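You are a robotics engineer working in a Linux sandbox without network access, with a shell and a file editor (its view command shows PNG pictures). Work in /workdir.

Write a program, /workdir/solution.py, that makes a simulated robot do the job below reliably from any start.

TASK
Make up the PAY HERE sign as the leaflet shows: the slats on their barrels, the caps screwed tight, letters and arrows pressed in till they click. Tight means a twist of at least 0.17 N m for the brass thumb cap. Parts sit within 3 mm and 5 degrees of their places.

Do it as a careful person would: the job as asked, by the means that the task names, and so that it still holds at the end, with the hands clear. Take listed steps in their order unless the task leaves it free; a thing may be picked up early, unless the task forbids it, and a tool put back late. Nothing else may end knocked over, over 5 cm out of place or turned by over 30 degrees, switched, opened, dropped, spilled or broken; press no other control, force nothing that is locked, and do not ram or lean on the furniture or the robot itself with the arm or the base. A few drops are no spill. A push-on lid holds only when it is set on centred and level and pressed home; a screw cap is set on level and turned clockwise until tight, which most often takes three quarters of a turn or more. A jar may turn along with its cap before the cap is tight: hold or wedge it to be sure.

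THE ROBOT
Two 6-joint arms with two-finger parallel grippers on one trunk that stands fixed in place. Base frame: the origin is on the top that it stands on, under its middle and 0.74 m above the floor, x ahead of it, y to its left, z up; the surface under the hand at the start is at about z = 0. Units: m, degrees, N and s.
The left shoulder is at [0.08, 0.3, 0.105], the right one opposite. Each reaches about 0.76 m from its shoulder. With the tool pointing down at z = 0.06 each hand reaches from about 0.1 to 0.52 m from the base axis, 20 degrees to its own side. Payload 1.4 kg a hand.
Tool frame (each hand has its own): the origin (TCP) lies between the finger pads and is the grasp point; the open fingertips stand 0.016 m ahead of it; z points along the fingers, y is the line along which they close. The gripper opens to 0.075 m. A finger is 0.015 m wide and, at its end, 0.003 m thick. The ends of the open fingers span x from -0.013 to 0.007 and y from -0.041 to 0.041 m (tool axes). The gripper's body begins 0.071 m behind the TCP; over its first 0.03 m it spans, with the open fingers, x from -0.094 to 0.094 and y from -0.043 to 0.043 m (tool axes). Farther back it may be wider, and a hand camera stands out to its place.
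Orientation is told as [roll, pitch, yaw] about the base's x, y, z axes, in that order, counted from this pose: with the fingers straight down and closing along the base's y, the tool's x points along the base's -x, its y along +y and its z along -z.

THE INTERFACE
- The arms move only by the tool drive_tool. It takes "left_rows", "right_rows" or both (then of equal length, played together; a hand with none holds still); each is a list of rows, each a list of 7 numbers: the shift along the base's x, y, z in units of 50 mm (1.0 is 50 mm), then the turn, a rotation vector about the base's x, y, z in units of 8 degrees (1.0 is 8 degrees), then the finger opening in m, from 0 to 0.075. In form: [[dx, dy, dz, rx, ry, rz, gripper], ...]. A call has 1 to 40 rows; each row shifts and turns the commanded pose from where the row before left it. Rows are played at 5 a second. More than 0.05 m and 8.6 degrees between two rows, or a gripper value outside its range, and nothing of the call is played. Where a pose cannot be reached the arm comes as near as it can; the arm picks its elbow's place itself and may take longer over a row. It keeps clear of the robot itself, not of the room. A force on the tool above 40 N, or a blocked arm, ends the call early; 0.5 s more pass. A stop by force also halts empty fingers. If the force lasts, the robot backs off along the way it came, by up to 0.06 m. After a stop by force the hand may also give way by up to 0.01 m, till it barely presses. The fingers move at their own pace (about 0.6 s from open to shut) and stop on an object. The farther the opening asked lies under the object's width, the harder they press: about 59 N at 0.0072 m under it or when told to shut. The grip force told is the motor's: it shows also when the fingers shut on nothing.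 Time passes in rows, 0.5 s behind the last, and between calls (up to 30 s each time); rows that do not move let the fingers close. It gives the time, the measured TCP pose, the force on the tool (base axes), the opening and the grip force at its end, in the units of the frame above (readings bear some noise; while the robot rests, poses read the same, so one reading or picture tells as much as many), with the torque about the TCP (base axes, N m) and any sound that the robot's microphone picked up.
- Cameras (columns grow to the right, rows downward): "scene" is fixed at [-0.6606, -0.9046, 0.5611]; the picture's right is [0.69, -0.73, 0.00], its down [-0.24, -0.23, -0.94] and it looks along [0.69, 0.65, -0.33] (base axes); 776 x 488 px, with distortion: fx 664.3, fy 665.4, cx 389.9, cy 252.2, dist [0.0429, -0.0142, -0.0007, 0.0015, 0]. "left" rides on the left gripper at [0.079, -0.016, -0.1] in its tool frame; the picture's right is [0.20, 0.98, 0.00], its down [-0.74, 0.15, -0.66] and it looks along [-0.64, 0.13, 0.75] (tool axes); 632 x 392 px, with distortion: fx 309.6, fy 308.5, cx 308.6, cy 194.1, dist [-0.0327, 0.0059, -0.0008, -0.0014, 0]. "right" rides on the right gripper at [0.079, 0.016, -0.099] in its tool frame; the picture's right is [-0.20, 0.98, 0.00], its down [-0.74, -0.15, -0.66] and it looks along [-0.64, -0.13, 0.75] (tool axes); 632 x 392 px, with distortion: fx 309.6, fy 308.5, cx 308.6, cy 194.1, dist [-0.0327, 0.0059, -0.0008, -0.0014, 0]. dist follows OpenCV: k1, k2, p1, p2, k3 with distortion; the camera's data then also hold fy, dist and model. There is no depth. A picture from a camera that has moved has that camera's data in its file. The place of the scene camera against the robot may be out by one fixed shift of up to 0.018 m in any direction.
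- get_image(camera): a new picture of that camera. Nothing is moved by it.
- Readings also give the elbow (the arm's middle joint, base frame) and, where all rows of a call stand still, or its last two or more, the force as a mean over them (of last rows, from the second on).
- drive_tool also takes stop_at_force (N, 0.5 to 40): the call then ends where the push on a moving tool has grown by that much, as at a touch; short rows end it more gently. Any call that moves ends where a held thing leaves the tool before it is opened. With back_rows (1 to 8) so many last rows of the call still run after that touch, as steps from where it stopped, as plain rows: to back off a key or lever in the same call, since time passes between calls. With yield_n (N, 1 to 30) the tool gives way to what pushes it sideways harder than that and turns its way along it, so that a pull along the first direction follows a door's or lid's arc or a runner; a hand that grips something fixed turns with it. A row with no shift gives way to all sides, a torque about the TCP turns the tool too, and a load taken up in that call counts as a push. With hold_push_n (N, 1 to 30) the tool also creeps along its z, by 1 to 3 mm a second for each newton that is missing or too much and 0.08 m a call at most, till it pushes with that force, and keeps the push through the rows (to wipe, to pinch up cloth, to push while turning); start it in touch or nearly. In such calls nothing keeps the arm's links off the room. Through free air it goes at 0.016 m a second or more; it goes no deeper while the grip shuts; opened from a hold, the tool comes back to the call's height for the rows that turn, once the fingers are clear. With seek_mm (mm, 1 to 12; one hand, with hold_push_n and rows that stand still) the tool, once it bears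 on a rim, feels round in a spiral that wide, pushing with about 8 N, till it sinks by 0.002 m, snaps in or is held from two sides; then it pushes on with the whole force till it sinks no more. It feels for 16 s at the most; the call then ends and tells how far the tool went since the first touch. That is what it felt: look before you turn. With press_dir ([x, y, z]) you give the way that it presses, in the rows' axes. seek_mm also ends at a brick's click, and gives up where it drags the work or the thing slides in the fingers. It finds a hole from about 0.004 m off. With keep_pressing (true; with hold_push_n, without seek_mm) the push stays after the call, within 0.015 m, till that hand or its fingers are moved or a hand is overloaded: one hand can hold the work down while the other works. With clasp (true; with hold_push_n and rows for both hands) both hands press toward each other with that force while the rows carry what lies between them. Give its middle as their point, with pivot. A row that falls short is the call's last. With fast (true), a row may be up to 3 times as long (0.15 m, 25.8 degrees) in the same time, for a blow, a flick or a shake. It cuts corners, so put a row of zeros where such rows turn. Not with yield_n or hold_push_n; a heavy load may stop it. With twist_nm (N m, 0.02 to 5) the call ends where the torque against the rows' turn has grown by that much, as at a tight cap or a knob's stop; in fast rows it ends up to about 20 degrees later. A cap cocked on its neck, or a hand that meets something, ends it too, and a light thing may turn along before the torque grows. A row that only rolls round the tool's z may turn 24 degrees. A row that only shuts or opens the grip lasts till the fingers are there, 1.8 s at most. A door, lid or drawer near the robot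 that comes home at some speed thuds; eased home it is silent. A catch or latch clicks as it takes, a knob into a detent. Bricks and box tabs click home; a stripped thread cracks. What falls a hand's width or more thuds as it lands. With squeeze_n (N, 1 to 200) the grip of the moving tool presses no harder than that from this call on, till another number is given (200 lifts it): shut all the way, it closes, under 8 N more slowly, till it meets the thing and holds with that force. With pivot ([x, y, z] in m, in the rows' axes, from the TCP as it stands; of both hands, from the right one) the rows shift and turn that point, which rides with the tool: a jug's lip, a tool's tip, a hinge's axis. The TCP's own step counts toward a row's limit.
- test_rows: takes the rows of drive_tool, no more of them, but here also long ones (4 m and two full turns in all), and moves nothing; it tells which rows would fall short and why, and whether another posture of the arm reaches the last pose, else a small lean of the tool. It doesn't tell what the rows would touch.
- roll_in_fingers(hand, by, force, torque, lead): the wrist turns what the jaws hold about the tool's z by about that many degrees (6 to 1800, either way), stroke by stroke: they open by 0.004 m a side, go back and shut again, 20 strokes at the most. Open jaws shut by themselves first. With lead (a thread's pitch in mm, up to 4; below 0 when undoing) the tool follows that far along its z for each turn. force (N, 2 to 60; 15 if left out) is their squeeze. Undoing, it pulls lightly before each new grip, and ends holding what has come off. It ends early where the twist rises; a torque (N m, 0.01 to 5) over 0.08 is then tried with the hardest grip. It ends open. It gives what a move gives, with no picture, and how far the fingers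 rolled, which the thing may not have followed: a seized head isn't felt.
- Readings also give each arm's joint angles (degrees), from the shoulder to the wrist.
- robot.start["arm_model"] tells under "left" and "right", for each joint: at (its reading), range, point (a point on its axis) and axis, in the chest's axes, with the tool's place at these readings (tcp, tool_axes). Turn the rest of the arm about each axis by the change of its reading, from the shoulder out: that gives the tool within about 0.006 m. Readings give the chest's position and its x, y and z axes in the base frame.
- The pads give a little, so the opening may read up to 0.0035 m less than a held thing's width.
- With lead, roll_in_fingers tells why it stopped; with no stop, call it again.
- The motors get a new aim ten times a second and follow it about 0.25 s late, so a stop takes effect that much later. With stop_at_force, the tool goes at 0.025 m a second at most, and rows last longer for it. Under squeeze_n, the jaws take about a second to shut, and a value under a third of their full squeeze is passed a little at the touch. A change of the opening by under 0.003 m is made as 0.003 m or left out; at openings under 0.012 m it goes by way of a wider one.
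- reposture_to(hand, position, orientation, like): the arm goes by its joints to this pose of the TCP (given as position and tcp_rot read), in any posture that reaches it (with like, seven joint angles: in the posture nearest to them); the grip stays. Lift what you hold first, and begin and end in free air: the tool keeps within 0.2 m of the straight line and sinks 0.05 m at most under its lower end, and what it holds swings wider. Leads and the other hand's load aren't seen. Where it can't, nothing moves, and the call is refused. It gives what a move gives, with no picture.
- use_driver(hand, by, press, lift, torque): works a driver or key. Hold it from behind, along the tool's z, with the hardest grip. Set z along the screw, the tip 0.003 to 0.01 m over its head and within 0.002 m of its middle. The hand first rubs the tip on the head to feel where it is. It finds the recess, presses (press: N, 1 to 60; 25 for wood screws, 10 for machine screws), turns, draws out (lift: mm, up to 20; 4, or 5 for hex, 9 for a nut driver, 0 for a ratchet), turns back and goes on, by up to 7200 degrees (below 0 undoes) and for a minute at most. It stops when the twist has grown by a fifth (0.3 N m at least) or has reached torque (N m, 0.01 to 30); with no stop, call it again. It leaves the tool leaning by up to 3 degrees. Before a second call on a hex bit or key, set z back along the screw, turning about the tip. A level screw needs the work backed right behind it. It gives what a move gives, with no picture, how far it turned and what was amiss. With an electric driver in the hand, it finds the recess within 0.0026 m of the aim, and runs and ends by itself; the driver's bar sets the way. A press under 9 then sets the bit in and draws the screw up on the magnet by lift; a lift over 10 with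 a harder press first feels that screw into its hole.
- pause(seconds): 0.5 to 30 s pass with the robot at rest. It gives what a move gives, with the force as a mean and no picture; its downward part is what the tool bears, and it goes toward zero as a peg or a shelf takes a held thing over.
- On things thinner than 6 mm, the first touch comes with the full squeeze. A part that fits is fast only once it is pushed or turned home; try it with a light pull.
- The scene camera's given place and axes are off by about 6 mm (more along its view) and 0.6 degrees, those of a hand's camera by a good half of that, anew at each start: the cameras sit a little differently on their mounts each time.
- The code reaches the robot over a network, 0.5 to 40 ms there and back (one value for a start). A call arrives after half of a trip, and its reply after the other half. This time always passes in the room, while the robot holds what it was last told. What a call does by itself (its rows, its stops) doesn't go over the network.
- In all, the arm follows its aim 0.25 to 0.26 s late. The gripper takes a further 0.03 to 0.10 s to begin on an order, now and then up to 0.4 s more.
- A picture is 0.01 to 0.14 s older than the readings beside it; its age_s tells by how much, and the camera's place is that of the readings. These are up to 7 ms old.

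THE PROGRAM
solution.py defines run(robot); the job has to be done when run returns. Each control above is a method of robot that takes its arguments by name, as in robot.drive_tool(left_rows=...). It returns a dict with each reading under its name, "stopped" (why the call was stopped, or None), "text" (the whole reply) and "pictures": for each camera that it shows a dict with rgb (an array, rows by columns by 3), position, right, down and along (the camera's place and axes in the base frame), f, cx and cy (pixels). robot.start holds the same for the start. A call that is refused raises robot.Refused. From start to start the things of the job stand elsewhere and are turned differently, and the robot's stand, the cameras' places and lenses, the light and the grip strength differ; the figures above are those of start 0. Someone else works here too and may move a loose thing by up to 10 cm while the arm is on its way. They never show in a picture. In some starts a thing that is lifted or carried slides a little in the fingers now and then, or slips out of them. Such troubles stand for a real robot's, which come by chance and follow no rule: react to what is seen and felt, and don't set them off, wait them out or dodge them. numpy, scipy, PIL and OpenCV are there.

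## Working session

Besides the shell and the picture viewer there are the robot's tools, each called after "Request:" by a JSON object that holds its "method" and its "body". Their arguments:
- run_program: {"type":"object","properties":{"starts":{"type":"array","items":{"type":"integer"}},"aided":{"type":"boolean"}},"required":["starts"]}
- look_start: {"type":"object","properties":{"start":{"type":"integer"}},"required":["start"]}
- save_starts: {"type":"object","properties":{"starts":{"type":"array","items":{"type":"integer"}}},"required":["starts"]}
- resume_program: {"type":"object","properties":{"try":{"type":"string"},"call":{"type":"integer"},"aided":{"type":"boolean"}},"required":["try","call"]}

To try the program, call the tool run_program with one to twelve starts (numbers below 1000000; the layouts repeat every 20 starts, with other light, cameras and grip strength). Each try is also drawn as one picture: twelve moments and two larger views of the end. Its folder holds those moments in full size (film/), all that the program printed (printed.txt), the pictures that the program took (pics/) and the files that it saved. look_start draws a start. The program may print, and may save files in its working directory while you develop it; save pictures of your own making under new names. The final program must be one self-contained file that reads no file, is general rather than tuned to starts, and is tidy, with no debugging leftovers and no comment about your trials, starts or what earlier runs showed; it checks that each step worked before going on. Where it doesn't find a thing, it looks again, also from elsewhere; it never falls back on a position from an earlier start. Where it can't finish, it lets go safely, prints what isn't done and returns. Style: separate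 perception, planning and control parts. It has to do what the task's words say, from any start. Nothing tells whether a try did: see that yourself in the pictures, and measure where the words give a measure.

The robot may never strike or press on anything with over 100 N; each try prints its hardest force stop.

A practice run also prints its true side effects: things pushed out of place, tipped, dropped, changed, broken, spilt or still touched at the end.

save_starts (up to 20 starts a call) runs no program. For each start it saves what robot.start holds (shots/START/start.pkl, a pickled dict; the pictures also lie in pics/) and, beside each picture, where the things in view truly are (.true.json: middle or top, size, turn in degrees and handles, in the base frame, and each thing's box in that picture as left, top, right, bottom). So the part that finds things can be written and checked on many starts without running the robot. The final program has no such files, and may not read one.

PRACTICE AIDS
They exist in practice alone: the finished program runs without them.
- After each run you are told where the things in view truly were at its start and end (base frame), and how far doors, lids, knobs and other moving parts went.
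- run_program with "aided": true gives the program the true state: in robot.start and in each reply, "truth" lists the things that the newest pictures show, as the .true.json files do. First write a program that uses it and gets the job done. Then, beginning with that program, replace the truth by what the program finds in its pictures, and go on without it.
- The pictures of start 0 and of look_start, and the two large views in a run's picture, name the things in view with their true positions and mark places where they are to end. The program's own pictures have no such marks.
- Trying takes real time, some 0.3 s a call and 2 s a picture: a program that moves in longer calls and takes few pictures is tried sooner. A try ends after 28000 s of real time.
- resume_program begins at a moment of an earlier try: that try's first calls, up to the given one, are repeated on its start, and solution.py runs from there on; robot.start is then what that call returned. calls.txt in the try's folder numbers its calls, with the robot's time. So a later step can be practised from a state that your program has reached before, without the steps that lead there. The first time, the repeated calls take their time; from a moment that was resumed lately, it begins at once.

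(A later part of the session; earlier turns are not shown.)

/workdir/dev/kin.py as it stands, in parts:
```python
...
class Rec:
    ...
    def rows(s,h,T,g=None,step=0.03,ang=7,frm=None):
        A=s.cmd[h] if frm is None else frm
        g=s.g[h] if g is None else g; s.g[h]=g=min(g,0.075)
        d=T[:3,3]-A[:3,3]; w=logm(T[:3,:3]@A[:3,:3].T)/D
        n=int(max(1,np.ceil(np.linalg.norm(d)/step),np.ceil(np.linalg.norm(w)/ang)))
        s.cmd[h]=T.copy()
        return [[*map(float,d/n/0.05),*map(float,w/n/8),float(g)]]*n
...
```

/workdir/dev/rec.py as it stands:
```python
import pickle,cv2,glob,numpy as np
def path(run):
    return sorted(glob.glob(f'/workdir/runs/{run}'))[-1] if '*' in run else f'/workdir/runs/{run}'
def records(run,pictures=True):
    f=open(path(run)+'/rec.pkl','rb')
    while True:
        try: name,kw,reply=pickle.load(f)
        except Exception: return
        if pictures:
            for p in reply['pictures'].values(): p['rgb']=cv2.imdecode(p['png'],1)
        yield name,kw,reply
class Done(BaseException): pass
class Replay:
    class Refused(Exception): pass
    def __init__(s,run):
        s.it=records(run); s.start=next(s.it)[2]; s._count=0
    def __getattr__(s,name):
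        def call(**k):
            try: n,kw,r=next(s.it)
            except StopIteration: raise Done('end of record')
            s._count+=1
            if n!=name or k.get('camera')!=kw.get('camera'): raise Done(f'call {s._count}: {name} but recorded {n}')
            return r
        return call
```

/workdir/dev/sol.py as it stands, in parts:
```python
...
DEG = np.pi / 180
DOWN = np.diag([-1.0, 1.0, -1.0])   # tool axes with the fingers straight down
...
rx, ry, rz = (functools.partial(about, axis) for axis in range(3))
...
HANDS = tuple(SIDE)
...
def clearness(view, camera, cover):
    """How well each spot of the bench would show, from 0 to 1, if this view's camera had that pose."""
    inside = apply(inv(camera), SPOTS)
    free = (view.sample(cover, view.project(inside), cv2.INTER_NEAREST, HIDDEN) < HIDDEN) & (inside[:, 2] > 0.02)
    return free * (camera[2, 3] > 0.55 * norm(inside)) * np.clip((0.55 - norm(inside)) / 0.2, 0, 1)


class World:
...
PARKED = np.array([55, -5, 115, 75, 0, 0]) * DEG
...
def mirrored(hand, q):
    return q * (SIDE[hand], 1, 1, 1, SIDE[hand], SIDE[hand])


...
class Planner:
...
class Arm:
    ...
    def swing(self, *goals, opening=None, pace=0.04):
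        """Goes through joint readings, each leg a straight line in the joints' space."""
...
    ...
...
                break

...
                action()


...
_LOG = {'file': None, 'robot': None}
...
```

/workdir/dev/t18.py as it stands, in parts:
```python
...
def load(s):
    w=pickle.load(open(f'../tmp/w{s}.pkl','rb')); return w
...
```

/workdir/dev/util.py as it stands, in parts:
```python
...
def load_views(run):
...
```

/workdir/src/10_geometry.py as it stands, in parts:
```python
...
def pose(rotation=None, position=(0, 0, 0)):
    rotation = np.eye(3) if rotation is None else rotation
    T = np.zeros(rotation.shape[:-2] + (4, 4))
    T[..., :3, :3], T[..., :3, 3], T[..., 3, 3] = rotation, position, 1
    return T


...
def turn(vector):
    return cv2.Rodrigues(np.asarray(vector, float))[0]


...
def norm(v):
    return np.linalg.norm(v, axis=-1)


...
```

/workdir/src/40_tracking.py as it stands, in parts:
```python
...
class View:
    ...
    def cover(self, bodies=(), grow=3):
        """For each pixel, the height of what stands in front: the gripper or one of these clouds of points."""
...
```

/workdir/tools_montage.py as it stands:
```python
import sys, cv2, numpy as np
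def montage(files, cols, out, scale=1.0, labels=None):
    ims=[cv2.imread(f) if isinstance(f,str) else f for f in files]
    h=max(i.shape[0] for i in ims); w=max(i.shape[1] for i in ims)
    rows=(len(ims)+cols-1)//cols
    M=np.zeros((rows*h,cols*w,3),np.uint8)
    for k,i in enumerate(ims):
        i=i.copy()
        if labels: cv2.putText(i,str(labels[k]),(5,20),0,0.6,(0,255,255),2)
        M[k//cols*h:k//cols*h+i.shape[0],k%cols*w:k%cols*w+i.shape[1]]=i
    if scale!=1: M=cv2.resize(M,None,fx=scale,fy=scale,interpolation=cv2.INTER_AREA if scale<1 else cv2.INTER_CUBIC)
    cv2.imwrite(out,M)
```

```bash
        """The edges of a landmark, with those of the letters on it."""
        letters = [model_edges(slot.kind, apply(inv(slot.offset), eye)).placed(slot.offset)[::3]
                   for slot in self.slots if slot.done and slot.carrier == name and slot.kind in LETTERS]
        return Edges.join([model_edges(name, eye)] + letters)

    def track(self, view, names, held=()):
        """Fits the landmarks where they are expected."""
        cover = view.cover(self.bodies() + list(held), grow=4)
        self.seen, self.lost = set(), set()
        for name in sorted(names, key=lambda name: name == "plate"):
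            edges_from = functools.partial(self.edges_of, name)
            X, covariance = self.estimator.expect(view, name)
            sure = np.sqrt(np.trace(covariance[:3, :3])) < 0.003
            fit = fit_edges(view, edges_from, X, covariance, cover, (4, 3, 2, 1.5) if sure else (8, 6, 4, 3, 2, 1.5))
            if fit is None or fit.count / max(fit.found, 0.01) < 25 and fit.shown < 0.2:
                continue
            if fit.found < 0.7:
                wide = fit_edges(view, edges_from, X, covariance + np.diag(spread(6, 0, 0, 1.7) ** 2), cover,
                                 (14, 10, 7, 4, 3, 2, 1.5))
                fit = wide if wide and wide.found > max(0.7, fit.found + 0.15) else fit
            surprise = self.estimator.surprise(view, name, fit)
            log('  track', name, (round(fit.found, 2), round(fit.shown, 2), fit.count), 'sur', round(surprise))  #D
            log_fit(view, name, fit.X)  #D
            if fit.found < (0.5 if name == "plate" and surprise < 30 else 0.7):
                self.lost.add(name)
                continue
            if surprise > 50:
                self.estimator.loosen(self.sign() if name in self.sign() else [name], spread(10, 0.5, 0.2, 3))
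            self.estimator.observe(view, name, fit)
            self.seen.add(name)

    def take_in(self, view, held=()):
        """Takes up a new picture; held are clouds of points in the tool's axes."""
        view.white, self.last_view[view.hand] = self.white[view.hand], view
        self.estimator.admit(view)
        self.track(view, self.landmarks(), [apply(view.tool, points) for points in held])

    # ----- small parts

    def find_again(self, view, part):
        """Measures a part anew; if it is gone, notes what else the picture shows."""
        if part.kind in SLATS:
            found = part.kind in self.seen or self.find_slat(view, part.kind)
            T = self.estimator.poses[part.kind]
        else:
            lifted = part.kind == "cap" and self.floor(*part.pose[:2, 3])[1]
            T, fit = measure(view, part.kind, part.pose, view.cover(self.bodies(without=part)), 0.005,
                             sigma=spread(1, 3, 1, 8) if lifted else None)
            found = fit is not None and fit.found > 0.6
            log('    measured', part.kind, fit and (round(fit.found, 2), round(fit.shown, 2), round(fit.strain)), mm(difference(part.pose, T)))  #D
            fit and log_fit(view, part.kind, fit.X)  #D
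        if not found:
            self.mislay(part, part.pose[:3, 3])
            self.spot_parts(view)
            return False
        stayed = gap(T, part.pose) < 0.012
        part.pose = T @ pose(rz(yaw_of(part.pose) - yaw_of(T))) if part.kind in BRASS else T
        return stayed

    def identify(self, view, point, kinds, cover):
        """The part that explains the patch at this point best."""
        if kinds == BRASS:
            guesses = [(kind, *view.ground(view.pixels(point), HEIGHT[kind] * 0.6 + self.floor(*point[:2])[0])[0, :2], 0.0)
                       for kind in kinds]
        else:
            z = self.rests("E", *point[:2], 0)[-1][2, 3]
            point = view.ground(view.pixels(point), z)[0]
            guesses = [(*guess, z) for guess in letter_guesses(view, point, kinds, z)]
        best = None
        for kind, x, y, yaw, *z in guesses:
            for guess in self.rests(kind, x, y, yaw):
                if z:
                    guess[:3, 3] = view.ground(view.pixels(np.array([x, y, *z])), guess[2, 3])[0]
                T, fit = measure(view, kind, guess, cover, 0.006 if kind in BRASS else 0.003)
                if fit and (best is None or quality(fit) > best.quality):
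                    best = Part(kind, T, quality(fit))
        return best

    def spot_parts(self, view):
        """Adds the loose parts that this picture shows."""
        self.doubt *= 1 - 0.85 * clearness(view, view.camera, view.cover(grow=15))
        cover = view.cover(self.studs())
        mounted = [self.place_of(slot) for slot in self.slots if slot.done and slot.kind not in SLATS]
        for point, kinds in part_seeds(view, cover):
            known = [part for part in self.loose if norm(part.pose[:2, 3] - point[:2]) < 0.022 and part.kind in kinds]
            if FINE.value(self.fixed, point) > 0.03 or any(part.quality > 0.96 for part in known):
                continue
            part = self.identify(view, point, kinds, cover)
            if part is None or part.quality < 0.66:
                continue
            if any(gap(T, part.pose) < 0.015 and part.pose[2, 3] < T[2, 3] + 0.02 for T in mounted):
                continue
            rivals = [other for other in self.loose if gap(other.pose, part.pose) < 0.018]
            if all(part.quality > other.quality for other in rivals):
                self.loose = [other for other in self.loose if other not in rivals] + [part]


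E
python3 - <<'E'
def sub(path, old, new, count=1):
    s=open(path).read(); assert s.count(old)>=1, (path, old[:60]); open(path,'w').write(s.replace(old,new,count))
import os; os.chdir('/workdir')
sub('src/10_geometry.py','import itertools\n','import itertools\nfrom collections import Counter\n')
P='src/60_planning.py'
old='''LEAD_IN = {"barrel": STUD_LENGTH, "cap": STUD_LENGTH - SLAT_TOP, **dict.fromkeys(SLATS, STUD_LENGTH - BARREL_HEIGHT),
           **dict.fromkeys(LETTERS, PEG_LENGTH)}   # from the first touch to the seat
'''
sub(P,old,'')
sub('src/20_parts.py','''NEEDED = {"barrel": 4, "cap": 4, "oak": 1, "walnut": 1,
          **{kind: sum(row.count(kind) for row in ROWS.values()) for kind in LETTERS}}
''',old+'THREAD_PITCH, THREAD_LENGTH = 0.00125, 0.005\n')
sub(P,'''    square: bool = True  # whether the pads lie flat on the part
''','''    square: bool         # whether the pads lie flat on the part from the first
    settled: np.ndarray  # the offset once the squeeze has turned the part flat to the pads
''')
sub(P,'''    tip = pose(rz(heading * DEG + askew) @ rx(lean) @ ry(-tilt) @ DOWN, (x * MM, y * MM, -depth))
    return Grasp(tip @ pose(None, (0, 0, -FINGERTIP)), width, opening, tilt, cost, square and not (lean or askew))
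''','''    offset, settled = (pose(rz(heading * DEG + share * askew) @ rx(share * lean) @ ry(-tilt) @ DOWN, (x * MM, y * MM, -depth))
                       @ pose(None, (0, 0, -FINGERTIP)) for share in (1, 0))
    return Grasp(offset, width, opening, tilt, cost, square and not (lean or askew), settled)
''')
sub(P,'''

def mirrored(hand, q):''','''LOOKOUTS = np.array([(swing, *reach, sway, roll) for swing in range(-100, 101, 20)
                     for reach in ((-14, 114, 80), (4, 98, 80), (22, 78, 83), (40, 54, 85))
                     for sway in (-35, 0, 35) for roll in (-110, -55, 0, 55, 110)]) * DEG


def mirrored(hand, q):''')
sub(P,'''    def taking_cost(self''','''    def allows(self, hand, tools, opening, obstacles, margin=Obstacles.TIGHT, room=0.0):
        """Whether the tool can have these poses without meeting anything."""
        return ((self.slack(hand, tools) > 1.5 * DEG) & (body_room(hand, self.estimator.joints(hand, tools), opening) > 0.003)
                & (obstacles.room(apply(tools, gripper_points(hand, opening)), margin) > room))

    def taking_cost(self''')
sub(P,'''        tilts = np.abs([grasp.tilt for grasp in grasps(slot.kind)])
''','''        if slot.kind == "cap":   # leave room for a first stroke
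            cost = cost + np.minimum(np.roll(cost, 7, axis=0), 3)
        tilts = np.abs([grasp.tilt for grasp in grasps(slot.kind)])
''')
sub(P,'''        if not len(places):
            return plans[0]
        onward = self.onward_cost(places, slot, obstacles) + REGRASP_COST + 2 * norm(places[:, :2, 3] - part.pose[:2, 3])
''','''        if not len(places):
            return plans[0]
        onward = self.onward_cost(part, places, slot, obstacles) + REGRASP_COST
''')
sub(P,'def onward_cost(self, places, slot, obstacles):\n        """For each place, what it costs to take the part from there to its slot."""',
      'def onward_cost(self, part, places, slot, obstacles):\n        """For each place, what it costs to take the part by way of it to its slot."""')
sub(P,'''        return np.minimum(np.repeat(np.min(costs, axis=(0, 2)), same), 30 + 50 * distance)
''','''        return (np.minimum(np.repeat(np.min(costs, axis=(0, 2)), same), 30 + 50 * distance)
                + 2 * norm(places[:, :2, 3] - part.pose[:2, 3]))
''')
sub(P,'''                options = [rough_grasps(part.kind)[k] for k in best]
                cost = taking[best] + self.visit_cost(hand, places, options, obstacles) + onward[:, None]
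''','''                options = [rough_grasps(part.kind)[k] for k in best]
                settled = [replace(grasp, offset=grasp.settled) for grasp in options]
                cost = taking[best] + self.visit_cost(hand, places, settled, obstacles) + onward[:, None]
''')
s=open(P).read()
a=s.index('    def next_carry'); b=s.index('    def route(')
s=s[:a]+'''    def resting_place(self, hand, part, grasp, slot):
        """Where to set down a part that is held with this grasp."""
        obstacles = Obstacles(self.world.heights())
        places = self.resting_places(part.kind, obstacles)
        if not len(places):
            return part.pose
        cost = self.visit_cost(hand, places, [grasp], obstacles)[:, 0] + self.onward_cost(part, places, slot, obstacles)
        return places[np.argmin(cost)] if np.isfinite(cost.min()) else part.pose

    def next_carry(self, slots):
        """The easiest trip of any part toward any of these slots, as part, slot and carry; None if there is none."""
        plans = []
        for part in self.world.stock():
            fitting = [slot for slot in slots if slot.kind == part.kind]
            obstacles = Obstacles(self.world.heights(without=part)) if fitting else None
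            for slot in fitting:
                carry = self.direct_carry(part, slot, obstacles)
                in_the_way = any(other is not part and gap(other.pose, carry.goal) < 0.03 for other in self.world.loose)
                plans.append((carry.cost + 2 * gap(part.pose, carry.goal) + 30 * in_the_way, part, slot, carry))
        if plans and min(plan[0] for plan in plans) > REGRASP_COST:
            for part, slot in {part: slot for _, part, slot, _ in plans}.items():
                carry = self.staged_carry(part, slot, Obstacles(self.world.heights(without=part)))
                plans.append((carry.cost, part, slot, carry))
        plans = [plan for plan in plans if np.isfinite(plan[0])]
        return min(plans, key=lambda plan: plan[0])[1:] if plans else None

    def stroke(self, hand, seat, grasp):
        """The least and the greatest angle to which a cap can be turned from the pose seat with this grasp."""
        angles = np.arange(-250, 251, 5) * DEG
        free = self.allows(hand, seat @ pose(rz(angles)) @ grasp.offset, grasp.opening, Obstacles(self.world.heights()))
        return (np.max(angles[~free & (angles < 0)], initial=angles[0]) + 7 * DEG,
                np.min(angles[~free & (angles > 0)], initial=angles[-1]) - 7 * DEG)

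    def next_lookout(self, hand_in_use):
        """The hand and the joint readings from which most is to be found; None if all has been looked at."""
        obstacles, best = Obstacles(self.world.heights()), (1.5, None)
        for hand in HANDS:
            view = self.world.last_view[hand]
            tools, cover = self.estimator.tool(hand, LOOKOUTS, 0), view.cover(grow=15)
            free = self.allows(hand, tools, 0.03, obstacles, obstacles.WIDE, 0.05) & (tools[:, 1, 3] * SIDE[hand] > -0.1)
            for q, tool in zip(LOOKOUTS[free], tools[free]):
                gain = self.world.doubt @ clearness(view, tool @ view.mount, cover) * (1 if hand == hand_in_use else 0.7)
                best = max(best, (gain, (hand, q)), key=lambda choice: choice[0])
        return best[1]

    def reachable_above(self, hand, T, rise, opening):
        """A pose over T, drawn back toward the arm's base as far as the joints ask."""
        inward = (BASE[hand] - T[:3, 3]) * (1, 1, 0)
        inward /= norm(inward)
        poses = np.array([pose(turn(np.cross((0, 0, 1), inward) * lean) @ T[:3, :3], T[:3, 3] + rise * (inward * back + (0, 0, 1)))
                          for lean, back in itertools.product(np.arange(0, 31, 3) * DEG, (0, 0.3, 0.6, -0.4))])
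        free = self.allows(hand, poses, round(opening, 3), Obstacles(self.world.heights()), Obstacles.NEAR, 0.005)
        return poses[np.argmax(free)] if free.any() else raised(T, LIFT)

'''+s[b:]
open(P,'w').write(s)
E
cat > src/70_arms.py <<'E'
# =====================================================================
# Control: moving an arm
# =====================================================================

ROW_SHIFT, ROW_TURN = 0.05, 8 * DEG


class Setback(Exception):
    """A step did not work; the bench has to be looked at again."""


class Arm:
    """One arm. Poses given to it and told by it are true ones, as the estimator has them."""

    def __init__(self, robot, hand, estimator):
        self.robot, self.hand, self.estimator = robot, hand, estimator
        self.lag, self.q = 0.0, None
        self.note(robot.start)
        self.origin = self.read   # what the tool would read if nothing held it back
        self.asked_opening = min(self.opening, MAX_OPENING)
        self.clicked = False

    def note(self, reply):
        roll, pitch, yaw = np.array(reply[f"{self.hand}_tcp_rot"]) * DEG
        self.read = pose(rz(yaw) @ ry(pitch) @ rx(roll) @ DOWN, reply[f"{self.hand}_position"])
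        self.opening = reply[f"{self.hand}_width"]
        self.force = np.array(reply[f"{self.hand}_ft_force"])
        self.moment = np.array(reply[f"{self.hand}_moment"])
        self.follow(inverse(self.hand, self.read))
        return reply

    def follow(self, q):
        """Keeps track of the side of its play that the base joint is on."""
        if self.q is not None:
            self.lag = float(np.clip(self.lag + (q[0] - self.q[0]) / USUAL_PLAY, -1, 1))
        self.q = q

    @property
    def pose(self):
        return self.estimator.tool(self.hand, self.q, self.lag)

    def picture(self):
        view = View(self.hand, self.robot.get_image(camera=self.hand)["pictures"][self.hand], self.opening, self.lag)
        self.q = view.q
        return view

    def drive(self, path, opening=None, hold=0, pushing=False, **options):
        """Plays a list of poses, given as they will read, and tells why it was stopped, if it was.

        The soft arm rests a little off its command. In free air the next move makes up for that; when it is
        pushing against something, it does not."""
        if opening is not None:
            self.asked_opening = float(np.clip(opening, 0, MAX_OPENING))
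        rows, last = [], self.origin
        for T in path:
            shift, rotation = T[:3, 3] - last[:3, 3], turn_vector(T[:3, :3] @ last[:3, :3].T)
            count = int(max(norm(shift) / ROW_SHIFT, norm(rotation) / ROW_TURN) * 1.02) + 1
            rows += [[*map(float, np.r_[shift / ROW_SHIFT, rotation / ROW_TURN] / count), self.asked_opening]] * count
            last = T
        rows += [[0, 0, 0, 0, 0, 0, self.asked_opening]] * hold
        for first in range(0, len(rows), 40):
            reply = self.note(self.robot.drive_tool(**{f"{self.hand}_rows": rows[first:first + 40]}, **options))
            self.clicked |= "snap" in reply.get("heard", "")
            stopped = reply["stopped"] or ("out of reach" if "out of reach" in reply["text"] else None)
            log('    SAID', said(reply)) if said(reply) else None  #D
            if stopped:
                break
        self.origin = last if pushing and not stopped else self.read
        if stopped and "left the tool" in stopped:
            raise Setback("the part slipped out of the fingers")
        return stopped

    def swing(self, *goals, opening=None, pace=0.04):
        """Goes through joint readings, each leg a straight line in the joints' space."""
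        path, start = [], self.q
        for goal in goals:
            probes = [forward(self.hand, q) for q in np.linspace(start, goal, 9)]
            steps = np.array([difference(a, b) for a, b in zip(probes, probes[1:])])
            count = int(8 * max(norm(steps[:, :3]).max() / pace, norm(steps[:, 3:]).max() / ROW_TURN * 1.05)) + 1
            path += [forward(self.hand, q) for q in np.linspace(start, goal, count + 1)[1:]]
            start = goal
        return self.drive(path, opening, hold=1)

    def reading_for(self, T):
        """The pose that the tool will read when it truly has the pose T, as far as the joints allow."""
        q = self.estimator.joints(self.hand, T, self.lag)
        if not np.all(np.isfinite(q)):
            return self.read
        lag = np.clip(self.lag + (q[0] - self.q[0]) / (2 * USUAL_PLAY), -1, 1)
        q = self.estimator.joints(self.hand, T, lag)
        return forward(self.hand, np.clip(q, JOINT_LOW, JOINT_HIGH))

    def go(self, *goals, pace=0.015, opening=None, hold=1, **options):
        """Goes through these poses in straight lines, by at most pace a row."""
        path, start = [], self.pose @ inv(self.read) @ self.origin
        for goal in goals:
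            way = difference(start, goal)
            count = int(max(norm(way[:3]) / pace, norm(way[3:]) / (7 * DEG))) + 1
            path += [self.reading_for(blend(start, goal, k / count)) for k in range(1, count + 1)]
            start = goal
        return self.drive(path, opening, hold, **options)

    def settle(self, T, within=0.0008, tries=3):
        for _ in range(tries):
            miss = difference(self.pose, T)
            if norm(miss[:3]) < within and norm(miss[3:]) < 1.0 * DEG or self.go(T):
                break

    def press(self, force, rows):
        """Creeps straight down till the tool pushes with this force."""
        self.drive([], hold=rows, hold_push_n=force, press_dir=[0, 0, -1])

    def grip(self, opening):
        self.drive([], opening, hold=1, pushing=self.origin is not self.read)


E
cat > src/80_skills.py <<'E'
# =====================================================================
# Control: looking, travelling, taking and setting down
# =====================================================================

@dataclass(eq=False)
class Hold:
    """A part in the fingers, and the slot that it is meant for."""
    arm: Arm
    part: Part
    slot: Slot
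    grasp: Grasp
    inside: np.ndarray   # the part in the tool's axes
    anchor: np.ndarray   # the same, as it was when it last came to rest between the pads

    @property
    def pose(self):
        return self.arm.pose @ self.inside

    @property
    def gripped(self):
        return self.arm.opening > min(0.6 * self.grasp.width, 0.015)

    def tool_for(self, T):
        return T @ inv(self.inside)


class Handler:
    """Moves one arm at a time, with the other one parked."""

    def __init__(self, robot):
        self.world = World()
        self.planner = Planner(self.world)
        self.arms = {hand: Arm(robot, hand, self.world.estimator) for hand in HANDS}
        self.arm, self.hold = self.arms["left"], None

    # ----- travelling

    def use(self, hand):
        if hand != self.arm.hand:
            self.park()
            self.arm = self.arms[hand]
        return self.arm

    def park(self):
        if norm(self.arm.q - mirrored(self.arm.hand, PARKED)) > 5 * DEG:
            self.travel(mirrored(self.arm.hand, PARKED))

    def travel(self, goal, opening=None):
        """Goes through free air to a pose or to joint readings."""
        arm, hold = self.arm, self.hold
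        q = goal if goal.ndim == 1 else inverse(arm.hand, arm.reading_for(goal))
        load = apply(hold.inside, skin(hold.part.kind)) if hold else ()
        way = self.planner.route(arm.hand, arm.q, q, max(arm.opening, opening or 0), load)
        if arm.swing(*way, opening=opening) and np.abs(arm.q - q).max() > 6 * DEG:
            raise Setback("the way was blocked")

    def rise(self, height):
        arm = self.arm
        arm.go(raised(arm.pose, 0.015), self.planner.reachable_above(arm.hand, arm.pose, height, arm.opening), pace=0.008)

    # ----- looking

    def look(self):
        view = self.arm.picture()
        self.world.take_in(view, [apply(self.hold.inside, corners(self.hold.part.kind))] if self.hold else [])
        return view

    def survey(self):
        views = []
        for hand, arm in self.arms.items():
            arm.swing(mirrored(hand, PARKED), opening=0)
        for hand, arm in self.arms.items():
            for q in SURVEY:
                arm.swing(mirrored(hand, q))
                views.append(arm.picture())
            arm.swing(mirrored(hand, PARKED))
        self.world.set_out(views)

    def search(self):
        """Looks from one place after another while something is missing and may yet be found."""
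        world, views = self.world, []
        while world.missing() and (lookout := self.planner.next_lookout(self.arm.hand)):
            log('SEARCH', world.missing(), lookout[0], lookout[1] / DEG, 'doubt', world.doubt.sum())  #D
            self.use(lookout[0])
            self.travel(lookout[1], opening=0.01)
            views.append(self.look())
            for slat in world.astray & set(SLATS):
                world.find_slat(views[-1], slat)
            if "plate" in world.astray:
                world.find_plate(views)
            world.spot_parts(views[-1])

    def relocate(self, part):
        if not self.world.find_again(self.look(), part):
            raise Setback(f"the {part.kind} is not where it was")

    def feel(self):
        """Measures how the part sits in the fingers, and where the hand is."""
        hold = self.hold
        view = self.look()
        found = hold.gripped and in_fingers(view, hold.part.kind, hold.inside, hold.anchor, hold.grasp.square)
        if not found:
            raise Setback(f"the {hold.part.kind} does not sit in the fingers as it should")
        log('  feel', hold.part.kind, mm(difference(PAD_MIDDLE, found[0] @ inv(hold.inside) @ PAD_MIDDLE)), 'SLID' if found[1] else '', 'w', self.arm.opening * 1000)  #D
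        log_fit(view, hold.part.kind, inv(view.mount) @ found[0])  #D
        hold.inside, slid = found
        if slid:
            hold.anchor = hold.inside

    # ----- taking and setting down

    def pinch(self, part, slot, grasp):
        """Comes down round a part and shuts the fingers on it."""
        arm = self.arm
        self.travel(self.planner.reachable_above(arm.hand, part.pose @ grasp.offset, 0.05, grasp.opening), grasp.opening)
        self.relocate(part)
        arm.go(raised(part.pose @ grasp.offset, 0.019))
        self.relocate(part)
        goal = part.pose @ grasp.offset
        arm.settle(raised(goal, 0.016))
        arm.go(goal, pace=0.006)
        arm.settle(goal)
        log('  at grasp', mm(difference(goal, arm.pose)), 'F', arm.force)  #D
        if norm(difference(goal, arm.pose)[:3]) > 0.004:
            raise Setback(f"the fingers did not get round the {part.kind}")
        miss = difference(arm.pose, goal)[:3]
        arm.grip(0)
        log('  gripped', arm.opening * 1000, 'of', grasp.width * 1000, mm(difference(goal, arm.pose)), 'F', arm.force)  #D
        if not -0.005 < arm.opening - grasp.width < (0.003 if grasp.square else 0.01):
            raise Setback(f"the {part.kind} is not in the fingers")
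        inside = moved(inv(grasp.settled), miss * (1, 0, 1))
        self.world.remove(part)
        self.hold = Hold(arm, part, slot, grasp, inside, inside)

    def lift(self):
        self.arm.go(raised(self.arm.pose, LIFT), pace=0.008)
        self.feel()

    def release(self, T):
        """Lets go of the part, which should then have the pose T, and draws the hand back."""
        hold, self.hold = self.hold, None
        hold.part.pose, hold.part.quality = T, 0.9
        self.world.add(hold.part)
        self.arm.grip(hold.grasp.opening)
        self.rise(0.045 if hold.part.kind == "barrel" else 0.035)

    def set_down(self):
        """Puts the part where it can best be taken for its slot."""
        arm, hold, kind = self.arm, self.hold, self.hold.part.kind
        place = self.planner.resting_place(arm.hand, hold.part, replace(hold.grasp, offset=inv(hold.inside)), hold.slot)
        log('  set down at', mm(place))  #D
        self.travel(hold.tool_for(raised(place, LIFT)))
        with contextlib.suppress(Setback):
            self.feel()
        if not hold.gripped:
            raise Setback(f"the {kind} slipped out of the fingers")
        arm.go(hold.tool_for(raised(place, 0.004)), pace=0.006)
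        arm.settle(hold.tool_for(raised(place, 0.004)), 0.0015)
        arm.go(hold.tool_for(raised(place, -0.003)), pace=0.003, pushing=True)
        log('  down', mm(difference(place, hold.pose)), 'F', arm.force)  #D
        self.release(self.world.rests(kind, *hold.pose[:2, 3], yaw_of(hold.pose))[0])
        self.relocate(hold.part)

    def recover(self):
        """Gets the hand empty and into free air after a setback."""
        hold = self.hold
        if hold and not hold.gripped:
            self.world.mislay(hold.part, hold.pose[:3, 3])
            self.hold = None
        if not self.hold:
            self.arm.grip(max(self.arm.asked_opening, self.arm.opening + 0.012))
        self.rise(0.045)
        if self.hold:
            self.set_down()


E
cat > src/85_fitting.py <<'E'
# =====================================================================
# Control: fitting the parts
# =====================================================================

AIMS = np.vstack([(0, 0), (0, 0), circle(0.0015, 4), (0, 0), circle(0.0028, 6)])   # round the seat, try by try
TIGHT_TWIST = 0.17


class Fitter(Handler):
    def hover(self, aim, height):
        """Brings the part over its seat, by what the camera shows."""
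        arm, hold, world = self.arm, self.hold, self.world
        for _ in range(3):
            self.feel()
            if world.lost & set(world.sign()) and not world.seen & set(world.sign()):
                world.mislay(Part("plate", None), world.estimator.poses["plate"][:3, 3])
                raise Setback("the plate is not where it was")
            seat = world.place_of(hold.slot) @ flat(*aim, 0)
            if min(self.planner.slack(arm.hand, hold.tool_for(T)) for T in (seat, raised(seat, height))) < -1 * DEG:
                raise Setback(f"the {hold.part.kind} cannot be fitted with this grip")
            miss = difference(raised(seat, height), hold.pose)
            log('  hover', mm(miss))  #D
            if norm(miss[:2]) < 0.001 and abs(miss[2]) < 0.002 and norm(miss[3:]) < 1 * DEG:
                break
            arm.go(hold.tool_for(raised(seat, height)), pace=0.008)
            arm.settle(hold.tool_for(raised(seat, height)), 0.0007, 2)
        return seat

    def has_sunk(self):
        hold = self.hold
        if hold.part.kind in SLATS:   # a slat that rests on one stud swings in the fingers
            self.feel()
        log('  sunk?', mm(difference(raised(self.world.place_of(hold.slot), LEAD_IN[hold.part.kind]), hold.pose)), (self.world.heights_in(hold.slot, hold.pose) - LEAD_IN[hold.part.kind]) * 1000, 'F', self.arm.force)  #D
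        return self.world.heights_in(hold.slot, hold.pose).max() < LEAD_IN[hold.part.kind] - 0.0032

    def rub(self, middle, radius):
        """Rubs the part round in a small circle, turning it a little to and fro."""
        angles = np.linspace(0, 2 * np.pi, 11)
        sway = (0.8 if self.hold.part.kind in SLATS else 2.5) * DEG
        ring = [middle @ flat(radius * np.cos(a), radius * np.sin(a), 0, sway * np.sin(2.5 * a)) for a in angles]
        self.arm.go(*map(self.hold.tool_for, ring + [middle]), pushing=True)

    def engage(self):
        """Gets the part onto its studs, or its pegs into their holes."""
        arm, hold = self.arm, self.hold
        lead, wide = LEAD_IN[hold.part.kind], hold.part.kind in SLATS
        self.travel(hold.tool_for(raised(self.world.place_of(hold.slot), lead + 0.012)))
        for aim in AIMS:
            seat = self.hover(aim, lead + (0.005 if wide else 0.003))
            pushed = raised(seat, lead - (0.008 if wide else 0.006))
            arm.go(hold.tool_for(pushed), pace=0.003, hold=2, pushing=True)
            middle = moved(pushed, (seat - hold.pose)[:3, 3] * (1, 1, 0))
            for radius in (0.0025, 0.004, 0.0055):
                if self.has_sunk():
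                    return
                self.rub(middle, radius)
            if self.has_sunk():
                return
            arm.go(hold.tool_for(raised(seat, lead + 0.006)), pace=0.004)
        raise Setback(f"the {hold.part.kind} does not go into its place")

    def lower(self):
        """Slides a barrel or a slat down its studs."""
        hold = self.hold
        seat = self.world.place_of(hold.slot)
        self.arm.go(hold.tool_for(raised(seat, -0.004)), pace=0.004, hold=2, pushing=True, stop_at_force=12)
        log('  lowered', mm(difference(seat, hold.pose)), 'F', self.arm.force)  #D
        self.release(seat)
        self.relocate(hold.part)

    def press_home(self):
        """Presses a letter in till it clicks, or is found to be fast."""
        arm, hold = self.arm, self.hold
        for force in (18, 28):
            if not arm.clicked:
                arm.press(force, rows=14)
                log('  pressed', force, mm(difference(self.world.place_of(hold.slot), hold.pose)), 'F', arm.force, arm.clicked)  #D
        if not arm.clicked:
            arm.go(hold.tool_for(raised(self.world.place_of(hold.slot), 0.008)), pace=0.003, pushing=True)
            self.feel()
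            log('  pulled', mm(difference(self.world.place_of(hold.slot), hold.pose)), 'F', arm.force)  #D
            if self.world.heights_in(hold.slot, hold.pose).max() > 0.0025:
                raise Setback(f"the {hold.part.kind} did not click in")
        self.release(self.world.place_of(hold.slot))
        self.world.fill(hold.slot, hold.part)

    def turn_cap(self, start, end, height, **options):
        """Turns the hand about the cap's stud, from one angle to another."""
        hold = self.hold
        seat = raised(self.world.place_of(hold.slot), height)
        angles = np.linspace(start, end, int(abs(end - start) / (6.5 * DEG)) + 2)[1:]
        return self.arm.go(*(hold.tool_for(seat @ pose(rz(angle))) for angle in angles), **options)

    def cap_angle(self, least, most):
        middle = (least + most) / 2
        return middle + wrap(yaw_of(inv(self.world.place_of(self.hold.slot)) @ self.hold.pose) - middle)

    def tighten(self, angle, least, idle):
        """Turns on in small steps till the twist is well over what is asked; idle is what a loose cap reads."""
        twists = []
        while len(twists) < 8 and angle > least - 4 * DEG:
            self.turn_cap(angle, angle - 4 * DEG, -0.004, hold=2, pushing=True)
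            angle -= 4 * DEG
            twists.append(self.arm.moment[2] - idle)
            log('    twist', angle / DEG, self.cap_angle(angle, angle) / DEG, self.arm.moment * 100, 'F', self.arm.force)  #D
            if len(twists) > 1 and min(twists[-2:]) > TIGHT_TWIST + 0.1:
                return True
        return len(twists) == 8 and np.median(twists[-4:]) > TIGHT_TWIST + 0.04

    def regrip(self, start, end, height):
        """Lets go of the cap, turns the hand back and takes the cap again; tells how high it stands."""
        arm, hold = self.arm, self.hold
        arm.grip(hold.grasp.opening)
        hold.inside = hold.anchor = inv(hold.grasp.offset)
        self.turn_cap(start, end, height + 0.001)
        hold.part.pose = raised(self.world.place_of(hold.slot), height) @ pose(rz(end))
        self.relocate(hold.part)
        height = (height + self.world.heights_in(hold.slot, hold.part.pose)[0]) / 2
        arm.settle(hold.tool_for(raised(self.world.place_of(hold.slot), height) @ pose(rz(end))), 0.001)
        arm.grip(0)
        if not hold.gripped:
            raise Setback("the cap is not in the fingers")
        return height

    def screw(self):
        """Screws a cap down stroke by stroke, and tightens it."""
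        arm, hold, world = self.arm, self.hold, self.world
        least, most = self.planner.stroke(arm.hand, world.place_of(hold.slot), hold.grasp)
        height, idle = min(THREAD_LENGTH, world.heights_in(hold.slot, hold.pose)[0] + 0.002), [0.0]
        log('  stroke', least / DEG, most / DEG)  #D
        for stroke in range(int(2200 * DEG / (most - least)) + 3):
            start = self.cap_angle(least, most)
            stopped = self.turn_cap(start, least, height - 0.0025, hold=2, pushing=True, twist_nm=0.2)
            angle = self.cap_angle(least, most)
            height = max(0.0, height - THREAD_PITCH * (start - angle) / (2 * np.pi))
            log('  turned', (start - angle) / DEG, 'height', height * 1000, mm(difference(world.place_of(hold.slot), hold.pose))[:5], 'M', arm.moment * 100, 'F', arm.force)  #D
            if stopped or stroke == 0:
                self.feel()
                seen = world.heights_in(hold.slot, hold.pose)[0]
                log('  seen', seen * 1000)  #D
                if stroke == 0 and seen > THREAD_LENGTH + 0.0012:
                    raise Setback("the cap did not take the thread")
                if stopped and seen < 0.002 and self.tighten(angle, least, max(0.0, np.median(idle))):
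                    self.release(world.place_of(hold.slot))
                    world.fill(hold.slot, hold.part)
                    return
            else:
                idle.append(arm.moment[2])
            height = self.regrip(self.cap_angle(least, most), most, height)
        raise Setback("the cap does not get tight")

    def mount(self, seat):
        """Fits the part in the fingers, so that it ends in the pose seat."""
        hold, world = self.hold, self.world
        inside = world.sits_in(hold.slot, hold.pose)
        if inside and hold.part.kind in BRASS + ("H",):
            seat = seat @ pose(rz(yaw_of(inv(seat) @ hold.pose)))
        hold.slot.offset = hold.slot.offset @ pose(rz(yaw_of(inv(world.place_of(hold.slot)) @ seat)))
        self.arm.clicked = False
        if not inside:
            self.lift()
            self.engage()
        world.estimator.loosen(world.sign(), spread(0.7, 0, 0, 0.2))
        {"cap": self.screw, **dict.fromkeys(LETTERS, self.press_home)}.get(hold.part.kind, self.lower)()


E
cat > src/90_job.py <<'E'
# =====================================================================
# The job
# =====================================================================

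TRIPS_PER_STEP = 24


class SignMaker(Fitter):
    def note_seated(self, slots):
        """Barrels and slats need nothing more than to lie in their places."""
        world = self.world
        for slot, part in itertools.product(slots, world.stock()):
            if (slot.kind == part.kind and slot.kind in SLATS + ("barrel",) and not slot.done
                    and world.sits_in(slot, part.pose) and world.heights_in(slot, part.pose).max() < 0.003):
                world.fill(slot, part)

    def carry_out(self, part, slot, carry):
        tried = part.pose @ carry.grasp.offset
        try:
            self.use(carry.hand)
            self.pinch(part, slot, carry.grasp)
            if carry.final:
                tried = carry.goal @ carry.grasp.offset
                self.mount(carry.goal)
            else:
                with contextlib.suppress(Setback):
                    self.lift()
                self.set_down()
        except Setback:
            if not self.hold or self.hold.gripped:
                self.planner.failures.append((carry.hand, tried))
            raise

    def complete(self, slots):
        """Fills the slots of one step, and tells whether that worked."""
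        troubled, looked_again = False, False
        for _ in range(TRIPS_PER_STEP):
            try:
                if troubled:
                    self.recover()
                    troubled = False
                self.search()
                if "plate" not in self.world.astray:
                    self.note_seated(slots)
                open_slots = [slot for slot in slots if not slot.done]
                if not open_slots:
                    return True
                plan = "plate" not in self.world.astray and self.planner.next_carry(open_slots)
                if plan:
                    log('PLAN', plan[0].kind, mm(plan[0].pose)[:3], 'slot', self.world.slots.index(plan[1]), plan[2].hand, 'cost', plan[2].cost, 'final' if plan[2].final else 'STAGED', 'tilt', plan[2].grasp.tilt / DEG, 'w', plan[2].grasp.width * 1000, '' if plan[2].grasp.square else 'ROUGH')  #D
                    self.carry_out(*plan)
                elif looked_again:
                    break
                else:
                    self.world.doubt[:], looked_again = 1, True
            except Setback as setback:
                log('SETBACK', setback)  #D
                troubled = True
        return False

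    def make_sign(self):
        self.survey()
        log('FOUND', [(p.kind, round(p.quality, 2)) for p in self.world.loose])  #D
        for slots in self.world.steps:
            checkpoint(self, str(self.world.steps.index(slots)))  #D
            if not self.complete(slots):
                break

    def withdraw(self):
        """Leaves both hands empty and clear of the work."""
        for action in [self.recover] * 2 * bool(self.hold) + [self.park]:
            with contextlib.suppress(Setback):
                action()


def run(robot):
    robot = begin(robot)  #D
    maker = SignMaker(robot)
    maker.make_sign()
    maker.withdraw()
    undone = [slot.kind for slot in maker.world.slots if not slot.done]
    print("Not fitted: " + ", ".join(undone) if undone else "The sign is made up.")
    log('END', undone)  #D
E
sed -i 's/^import functools$/import contextlib\nimport functools/' src/10_geometry.py && python3 build.py && cd dev && python3 -c "import sol" && cat t5.py
```

```text
from util import *
import time,pickle,sol
sol._LOG['file']=open('/dev/null','w')
for s in eval(sys.argv[1]):
    V=[v for v in load_views(f'{"007" if s<10 else "011"}_start{s}')]; w=World(); t=time.time(); w.set_out(V); G=gauge(w,s); line=f'{s} {time.time()-t:.0f}s plate {yaw_of(w.estimator.poses["plate"])/DEG:.0f}'
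    pickle.dump(w,open(f'../tmp/w{s}.pkl','wb'))
    for k,n in NEEDED.items():
        if k in SLATS: continue
        P=[p for p in w.loose if p.kind==k]; line+=f' | {k}'+(f' **{len(P)}/{n}**' if len(P)!=n else '')
        for p in P:
            T=G@p.pose; c=apply(T,(0,0,-HEIGHT[k]/2)); tr=[t for t in truth(s) if kind_of(t['name'])==k and norm(t['centre'][:2]-c[:2])<0.02]
            line+=f' {p.quality:.2f}'+((f'({norm(tr[0]["centre"]-c)*1000:.0f}'+(f',{wrap(yaw_of(T)-tr[0]["yaw"]*DEG)/DEG:.0f}°' if k in LETTERS else '')+(f',t{tilt_of(T)/DEG:.0f}/{tr[0]["tilt"]}' if k in LEAN else '')+')') if tr else (f'@{c[:2]}' if len(P)!=n else '(?)'))
    print(line,flush=True)
```

```bash
cd /workdir/dev && cat >> util.py <<'E'
NEEDED=Counter(s.kind for s in World().slots)
E
cat > mock.py <<'E'
"""ideal robot, stubbed perception: catches slips in the control code and shows routes"""
from util import *
import pickle,time,sol
class Mock:
    def __init__(s,start):
        s.start=start; s._count=0; s.r={k:v for k,v in start.items() if k!='pictures'}; s.T={}; s.t=0; s.turned=0
        for h in HANDS:
            a,b,c=np.array(start[h+'_tcp_rot'])*DEG; s.T[h]=pose(rz(c)@ry(b)@rx(a)@DOWN,start[h+'_position'])
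    def drive_tool(s,**k):
        s._count+=1; h='left' if 'left_rows' in k else 'right'; rows=k[h+'_rows']; assert 1<=len(rows)<=40; s.t+=0.2*len(rows)+0.5
        for r in rows:
            assert norm(np.array(r[:3]))<=1.001 and norm(np.array(r[3:6]))<=1.07 and 0<=r[6]<=0.075
            s.T[h]=pose(turn(np.array(r[3:6])*8*DEG)@s.T[h][:3,:3],s.T[h][:3,3]+np.array(r[:3])*.05)
        r=dict(s.r,stopped=None,text='',t=s.t)
        r[h+'_position']=s.T[h][:3,3]; r[h+'_tcp_rot']=Rotation.from_matrix(s.T[h][:3,:3]@DOWN).as_euler('xyz',degrees=True); r[h+'_width']=max(rows[-1][6],s.width)
        r[h+'_moment']=[0,0,0.4 if s.turned>=6 else 0]
        s.r=dict(r)
        if 'hold_push_n' in k: r['heard']='snap'
        if 'twist_nm' in k:
            s.turned+=1
            if s.turned>=6: r['stopped']='torque'
        return r
for n in eval(sys.argv[1]):
    run=f'{"007" if n<10 else "011"}_start{n}'; V=load_views(run); t0=time.time()
    R=Mock(next(records(run))[2]); R.width=0; sol._LOG.update(file=open(f'../tmp/mock{n}.txt','w'),robot=R); M=SignMaker(R)
    w=pickle.load(open(f'../tmp/w{n}.pkl','rb')); M.world=w; M.planner=Planner(w)
    for a in M.arms.values(): a.estimator=w.estimator; a.swing(mirrored(a.hand,PARKED))
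    M.survey=lambda:None; sol.checkpoint=lambda *a:None
    def look():
        v=w.last_view[M.arm.hand]; v.camera=M.arm.pose@v.mount; R.t+=1.4; return v
    M.look=look; w.find_again=lambda v,p:True; sol.in_fingers=lambda v,k,a,b,f:(a,False)
    def spot(v): w.doubt*=1-0.85*clearness(v,v.camera,v.cover(grow=15))
    w.spot_parts=spot
    pinch=M.pinch
    def p2(part,slot,g): R.width=g.width; R.turned=0; pinch(part,slot,g)
    M.pinch=p2
    try: M.make_sign(); M.withdraw()
    except Exception: import traceback; traceback.print_exc()
    L=open(f'../tmp/mock{n}.txt').read().splitlines()
    print(n,f'cpu {time.time()-t0:.0f}s sim {R.t:.0f}s calls {R._count}','undone',[s.kind for s in w.slots if not s.done],'plans',sum('PLAN' in l for l in L),'search',sum('SEARCH' in l for l in L),[l for l in L if 'SETBACK' in l][:4],[l.split()[-1] for l in L if 'route' in l],flush=True)
E
(python3 t5.py "range(0,20,2)" > ../tmp/t5a.txt 2>&1 &) ; python3 t5.py "range(1,20,2)" > ../tmp/t5b.txt 2>&1; sleep 15; cat ../tmp/t5a.txt ../tmp/t5b.txt | grep -o '^[0-9]* [0-9]*s\|\*\*[0-9/]*\*\*\|Error.*' | tr '\n' ' '; python3 mock.py "[3]"
```

```text
0 23s 2 36s 4 21s 6 22s 8 28s 10 25s 12 26s 14 21s 16 17s 18 15s 1 25s 3 34s 5 15s 7 23s 9 22s **0/1** 11 22s 13 27s 15 16s 17 21s **1/2** 19 27s 3 cpu 102s sim 6746s calls 1801 undone ['cap', 'cap', 'arrow', 'P', 'A', 'Y', 'arrow', 'H', 'E', 'R', 'E'] plans 31 search 0 ['c156 SETBACK the cap does not get tight', 'c233 SETBACK the cap does not get tight', 'c303 SETBACK the cap does not get tight', 'c373 SETBACK the cap does not get tight'] ['-0.12', '-0.42', '-0.01', '-7.08', '-0.10', '-1.11', '-0.38', '-0.04', '-0.45', '-0.35', '-0.23', '-0.81', '-0.39', '-0.37', '-0.40']
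```

```bash
cd /workdir/dev && sed -n '/CHECKPOINT/,$p' ../tmp/mock3.txt >/dev/null; grep -n "PLAN cap" ../tmp/mock3.txt | head -3; awk '/PLAN cap/{c++} c==1' ../tmp/mock3.txt | cut -c1-170 | head -50
```

```text
77:c85 PLAN cap [ 179.4  -410.9    14.66] slot 9 right cost 0.09 final tilt 0.00 w 25.00 
136:c162 PLAN cap [ 230.  -300.    14.5] slot 9 right cost 0.10 final tilt 0.00 w 25.00 
195:c239 PLAN cap [ 230.  -300.    14.5] slot 7 right cost 0.05 final tilt 0.00 w 25.00 
c85 PLAN cap [ 179.4  -410.9    14.66] slot 9 right cost 0.09 final tilt 0.00 w 25.00 
c89   at grasp [-0.  0.  0. -0. -0.  0.] F [ 0.3 -0.8  0.2]
c90   gripped 25.00 of 25.00 [-0.  0.  0. -0. -0.  0.] F [ 0.3 -0.8  0.2]
c91   feel cap [ 0. -0.  0.  0.  0.  0.]  w 25.00
c92   feel cap [ 0. -0.  0.  0.  0.  0.]  w 25.00
c92   hover [-0. -0.  9. -0.  0.  0.]
c93   feel cap [ 0. -0.  0.  0.  0.  0.]  w 25.00
c93   hover [-0. -0. -0. -0.  0.  0.]
c94   sunk? [ 0. -0. -6. -0.  0.  0.] [-6.] F [ 0.3 -0.8  0.2]
c94   stroke -163.00 88.00
c95   turned 163.00 height 3.43 [-0.  -0.   1.5 -0.  -0. ] M [0 0 0] F [ 0.3 -0.8  0.2]
c95   feel cap [ 0. -0.  0.  0.  0.  0.]  w 25.00
c95   seen 1.50
c100   turned 251.00 height 2.56 [-0.   -0.    0.93 -0.   -0.  ] M [0 0 0] F [ 0.3 -0.8  0.2]
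c105   turned 251.00 height 1.69 [-0.   -0.    0.06 -0.   -0.  ] M [0 0 0] F [ 0.3 -0.8  0.2]
c109     SAID  STOP torque
c109   turned 251.00 height 0.82 [-0.   -0.   -0.81 -0.   -0.  ] M [0 0 0] F [ 0.3 -0.8  0.2]
c109   feel cap [0. 0. 0. 0. 0. 0.]  w 25.00
c109   seen -0.81
c110     twist -167.00 -167.01 [ 0.  0. 40.] F [ 0.3 -0.8  0.2]
c115     SAID  STOP torque
c115   turned 251.00 height 0.00 [-0.   -0.   -1.68 -0.   -0.  ] M [ 0.  0. 40.] F [ 0.3 -0.8  0.2]
c115   feel cap [0. 0. 0. 0. 0. 0.]  w 25.00
c115   seen -1.68
c116     twist -167.00 -167.01 [ 0.  0. 40.] F [ 0.3 -0.8  0.2]
c121     SAID  STOP torque
c121   turned 251.00 height 0.00 [-0.  -0.  -2.5 -0.  -0. ] M [ 0.  0. 40.] F [ 0.3 -0.8  0.2]
c121   feel cap [0. 0. 0. 0. 0. 0.]  w 25.00
c121   seen -2.50
c122     twist -167.00 -167.01 [ 0.  0. 40.] F [ 0.3 -0.8  0.2]
c127     SAID  STOP torque
c127   turned 251.00 height 0.00 [-0.  -0.  -2.5 -0.  -0. ] M [ 0.  0. 40.] F [ 0.3 -0.8  0.2]
c127   feel cap [0. 0. 0. 0. 0. 0.]  w 25.00
c127   seen -2.50
c128     twist -167.00 -167.01 [ 0.  0. 40.] F [ 0.3 -0.8  0.2]
c133     SAID  STOP torque
c133   turned 251.00 height 0.00 [-0.  -0.  -2.5 -0.  -0. ] M [ 0.  0. 40.] F [ 0.3 -0.8  0.2]
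c133   feel cap [0. 0. 0. 0. 0. 0.]  w 25.00
c133   seen -2.50
c134     twist -167.00 -167.01 [ 0.  0. 40.] F [ 0.3 -0.8  0.2]
c139     SAID  STOP torque
c139   turned 251.00 height 0.00 [-0.  -0.  -2.5 -0.  -0. ] M [ 0.  0. 40.] F [ 0.3 -0.8  0.2]
c139   feel cap [0. 0. 0. 0. 0. 0.]  w 25.00
c139   seen -2.50
c140     twist -167.00 -167.01 [ 0.  0. 40.] F [ 0.3 -0.8  0.2]
c145     SAID  STOP torque
c145   turned 251.00 height 0.00 [-0.  -0.  -2.5 -0.  -0. ] M [ 0.  0. 40.] F [ 0.3 -0.8  0.2]
c145   feel cap [0. 0. 0. 0. 0. 0.]  w 25.00
c145   seen -2.50
c146     twist -167.00 -167.01 [ 0.  0. 40.] F [ 0.3 -0.8  0.2]
```

```bash
cd /workdir/dev && python3 - <<'E'
s=open('mock.py').read()
s=s.replace("        for r in rows:\n","        for r in (rows[:2] if 'twist_nm' in k and s.turned>=5 else rows):\n")
open('mock.py','w').write(s)
E
(python3 mock.py "[9,0]" > ../tmp/m1.txt 2>&1 &); /usr/bin/time -v python3 mock.py "[3,17]" 2>&1 | grep -v "^\s" ; sleep 5; cat ../tmp/m1.txt
```

```text
bash: line 120: /usr/bin/time: No such file or directory
```

```bash
cd /workdir/dev && python3 mock.py "[3,17]" 2>&1 ; sleep 5; cat ../tmp/m1.txt; free -m
```

```text
3 cpu 46s sim 1193s calls 396 undone [] plans 25 search 0 [] ['-0.12', '-0.42', '-0.01', '-7.08', '-0.10', '-1.11', '-0.48', '-2.34', '-1.11', '-3.36', '-0.21', '-1.08', '-2.78', '-4.10', '-4.54']
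17 cpu 87s sim 1354s calls 391 undone ['arrow', 'H', 'E', 'R', 'E'] plans 19 search 55 [] ['-0.15', '-0.39', '-0.23', '-0.03', '-0.45', '-0.17', '-0.14', '-0.43', '-0.32', '-50.00', '-50.00', '-18.93']
9 cpu 64s sim 1264s calls 369 undone ['A', 'H', 'E', 'R', 'E'] plans 17 search 56 [] ['-0.11', '-0.46', '-0.43', '-0.63', '-0.24', '-0.43', '-0.48', '-1.31', '-0.03', '-0.21']
0 cpu 49s sim 1123s calls 405 undone [] plans 24 search 0 [] ['-0.21', '-0.44', '-0.47', '-0.46', '-0.44', '-50.00', '-0.18', '-0.06', '-1.41', '-2.13', '-0.09']
               total        used        free      shared  buff/cache   available
Mem:            3984         320        3402          13         487        3664
Swap:              0           0           0
```

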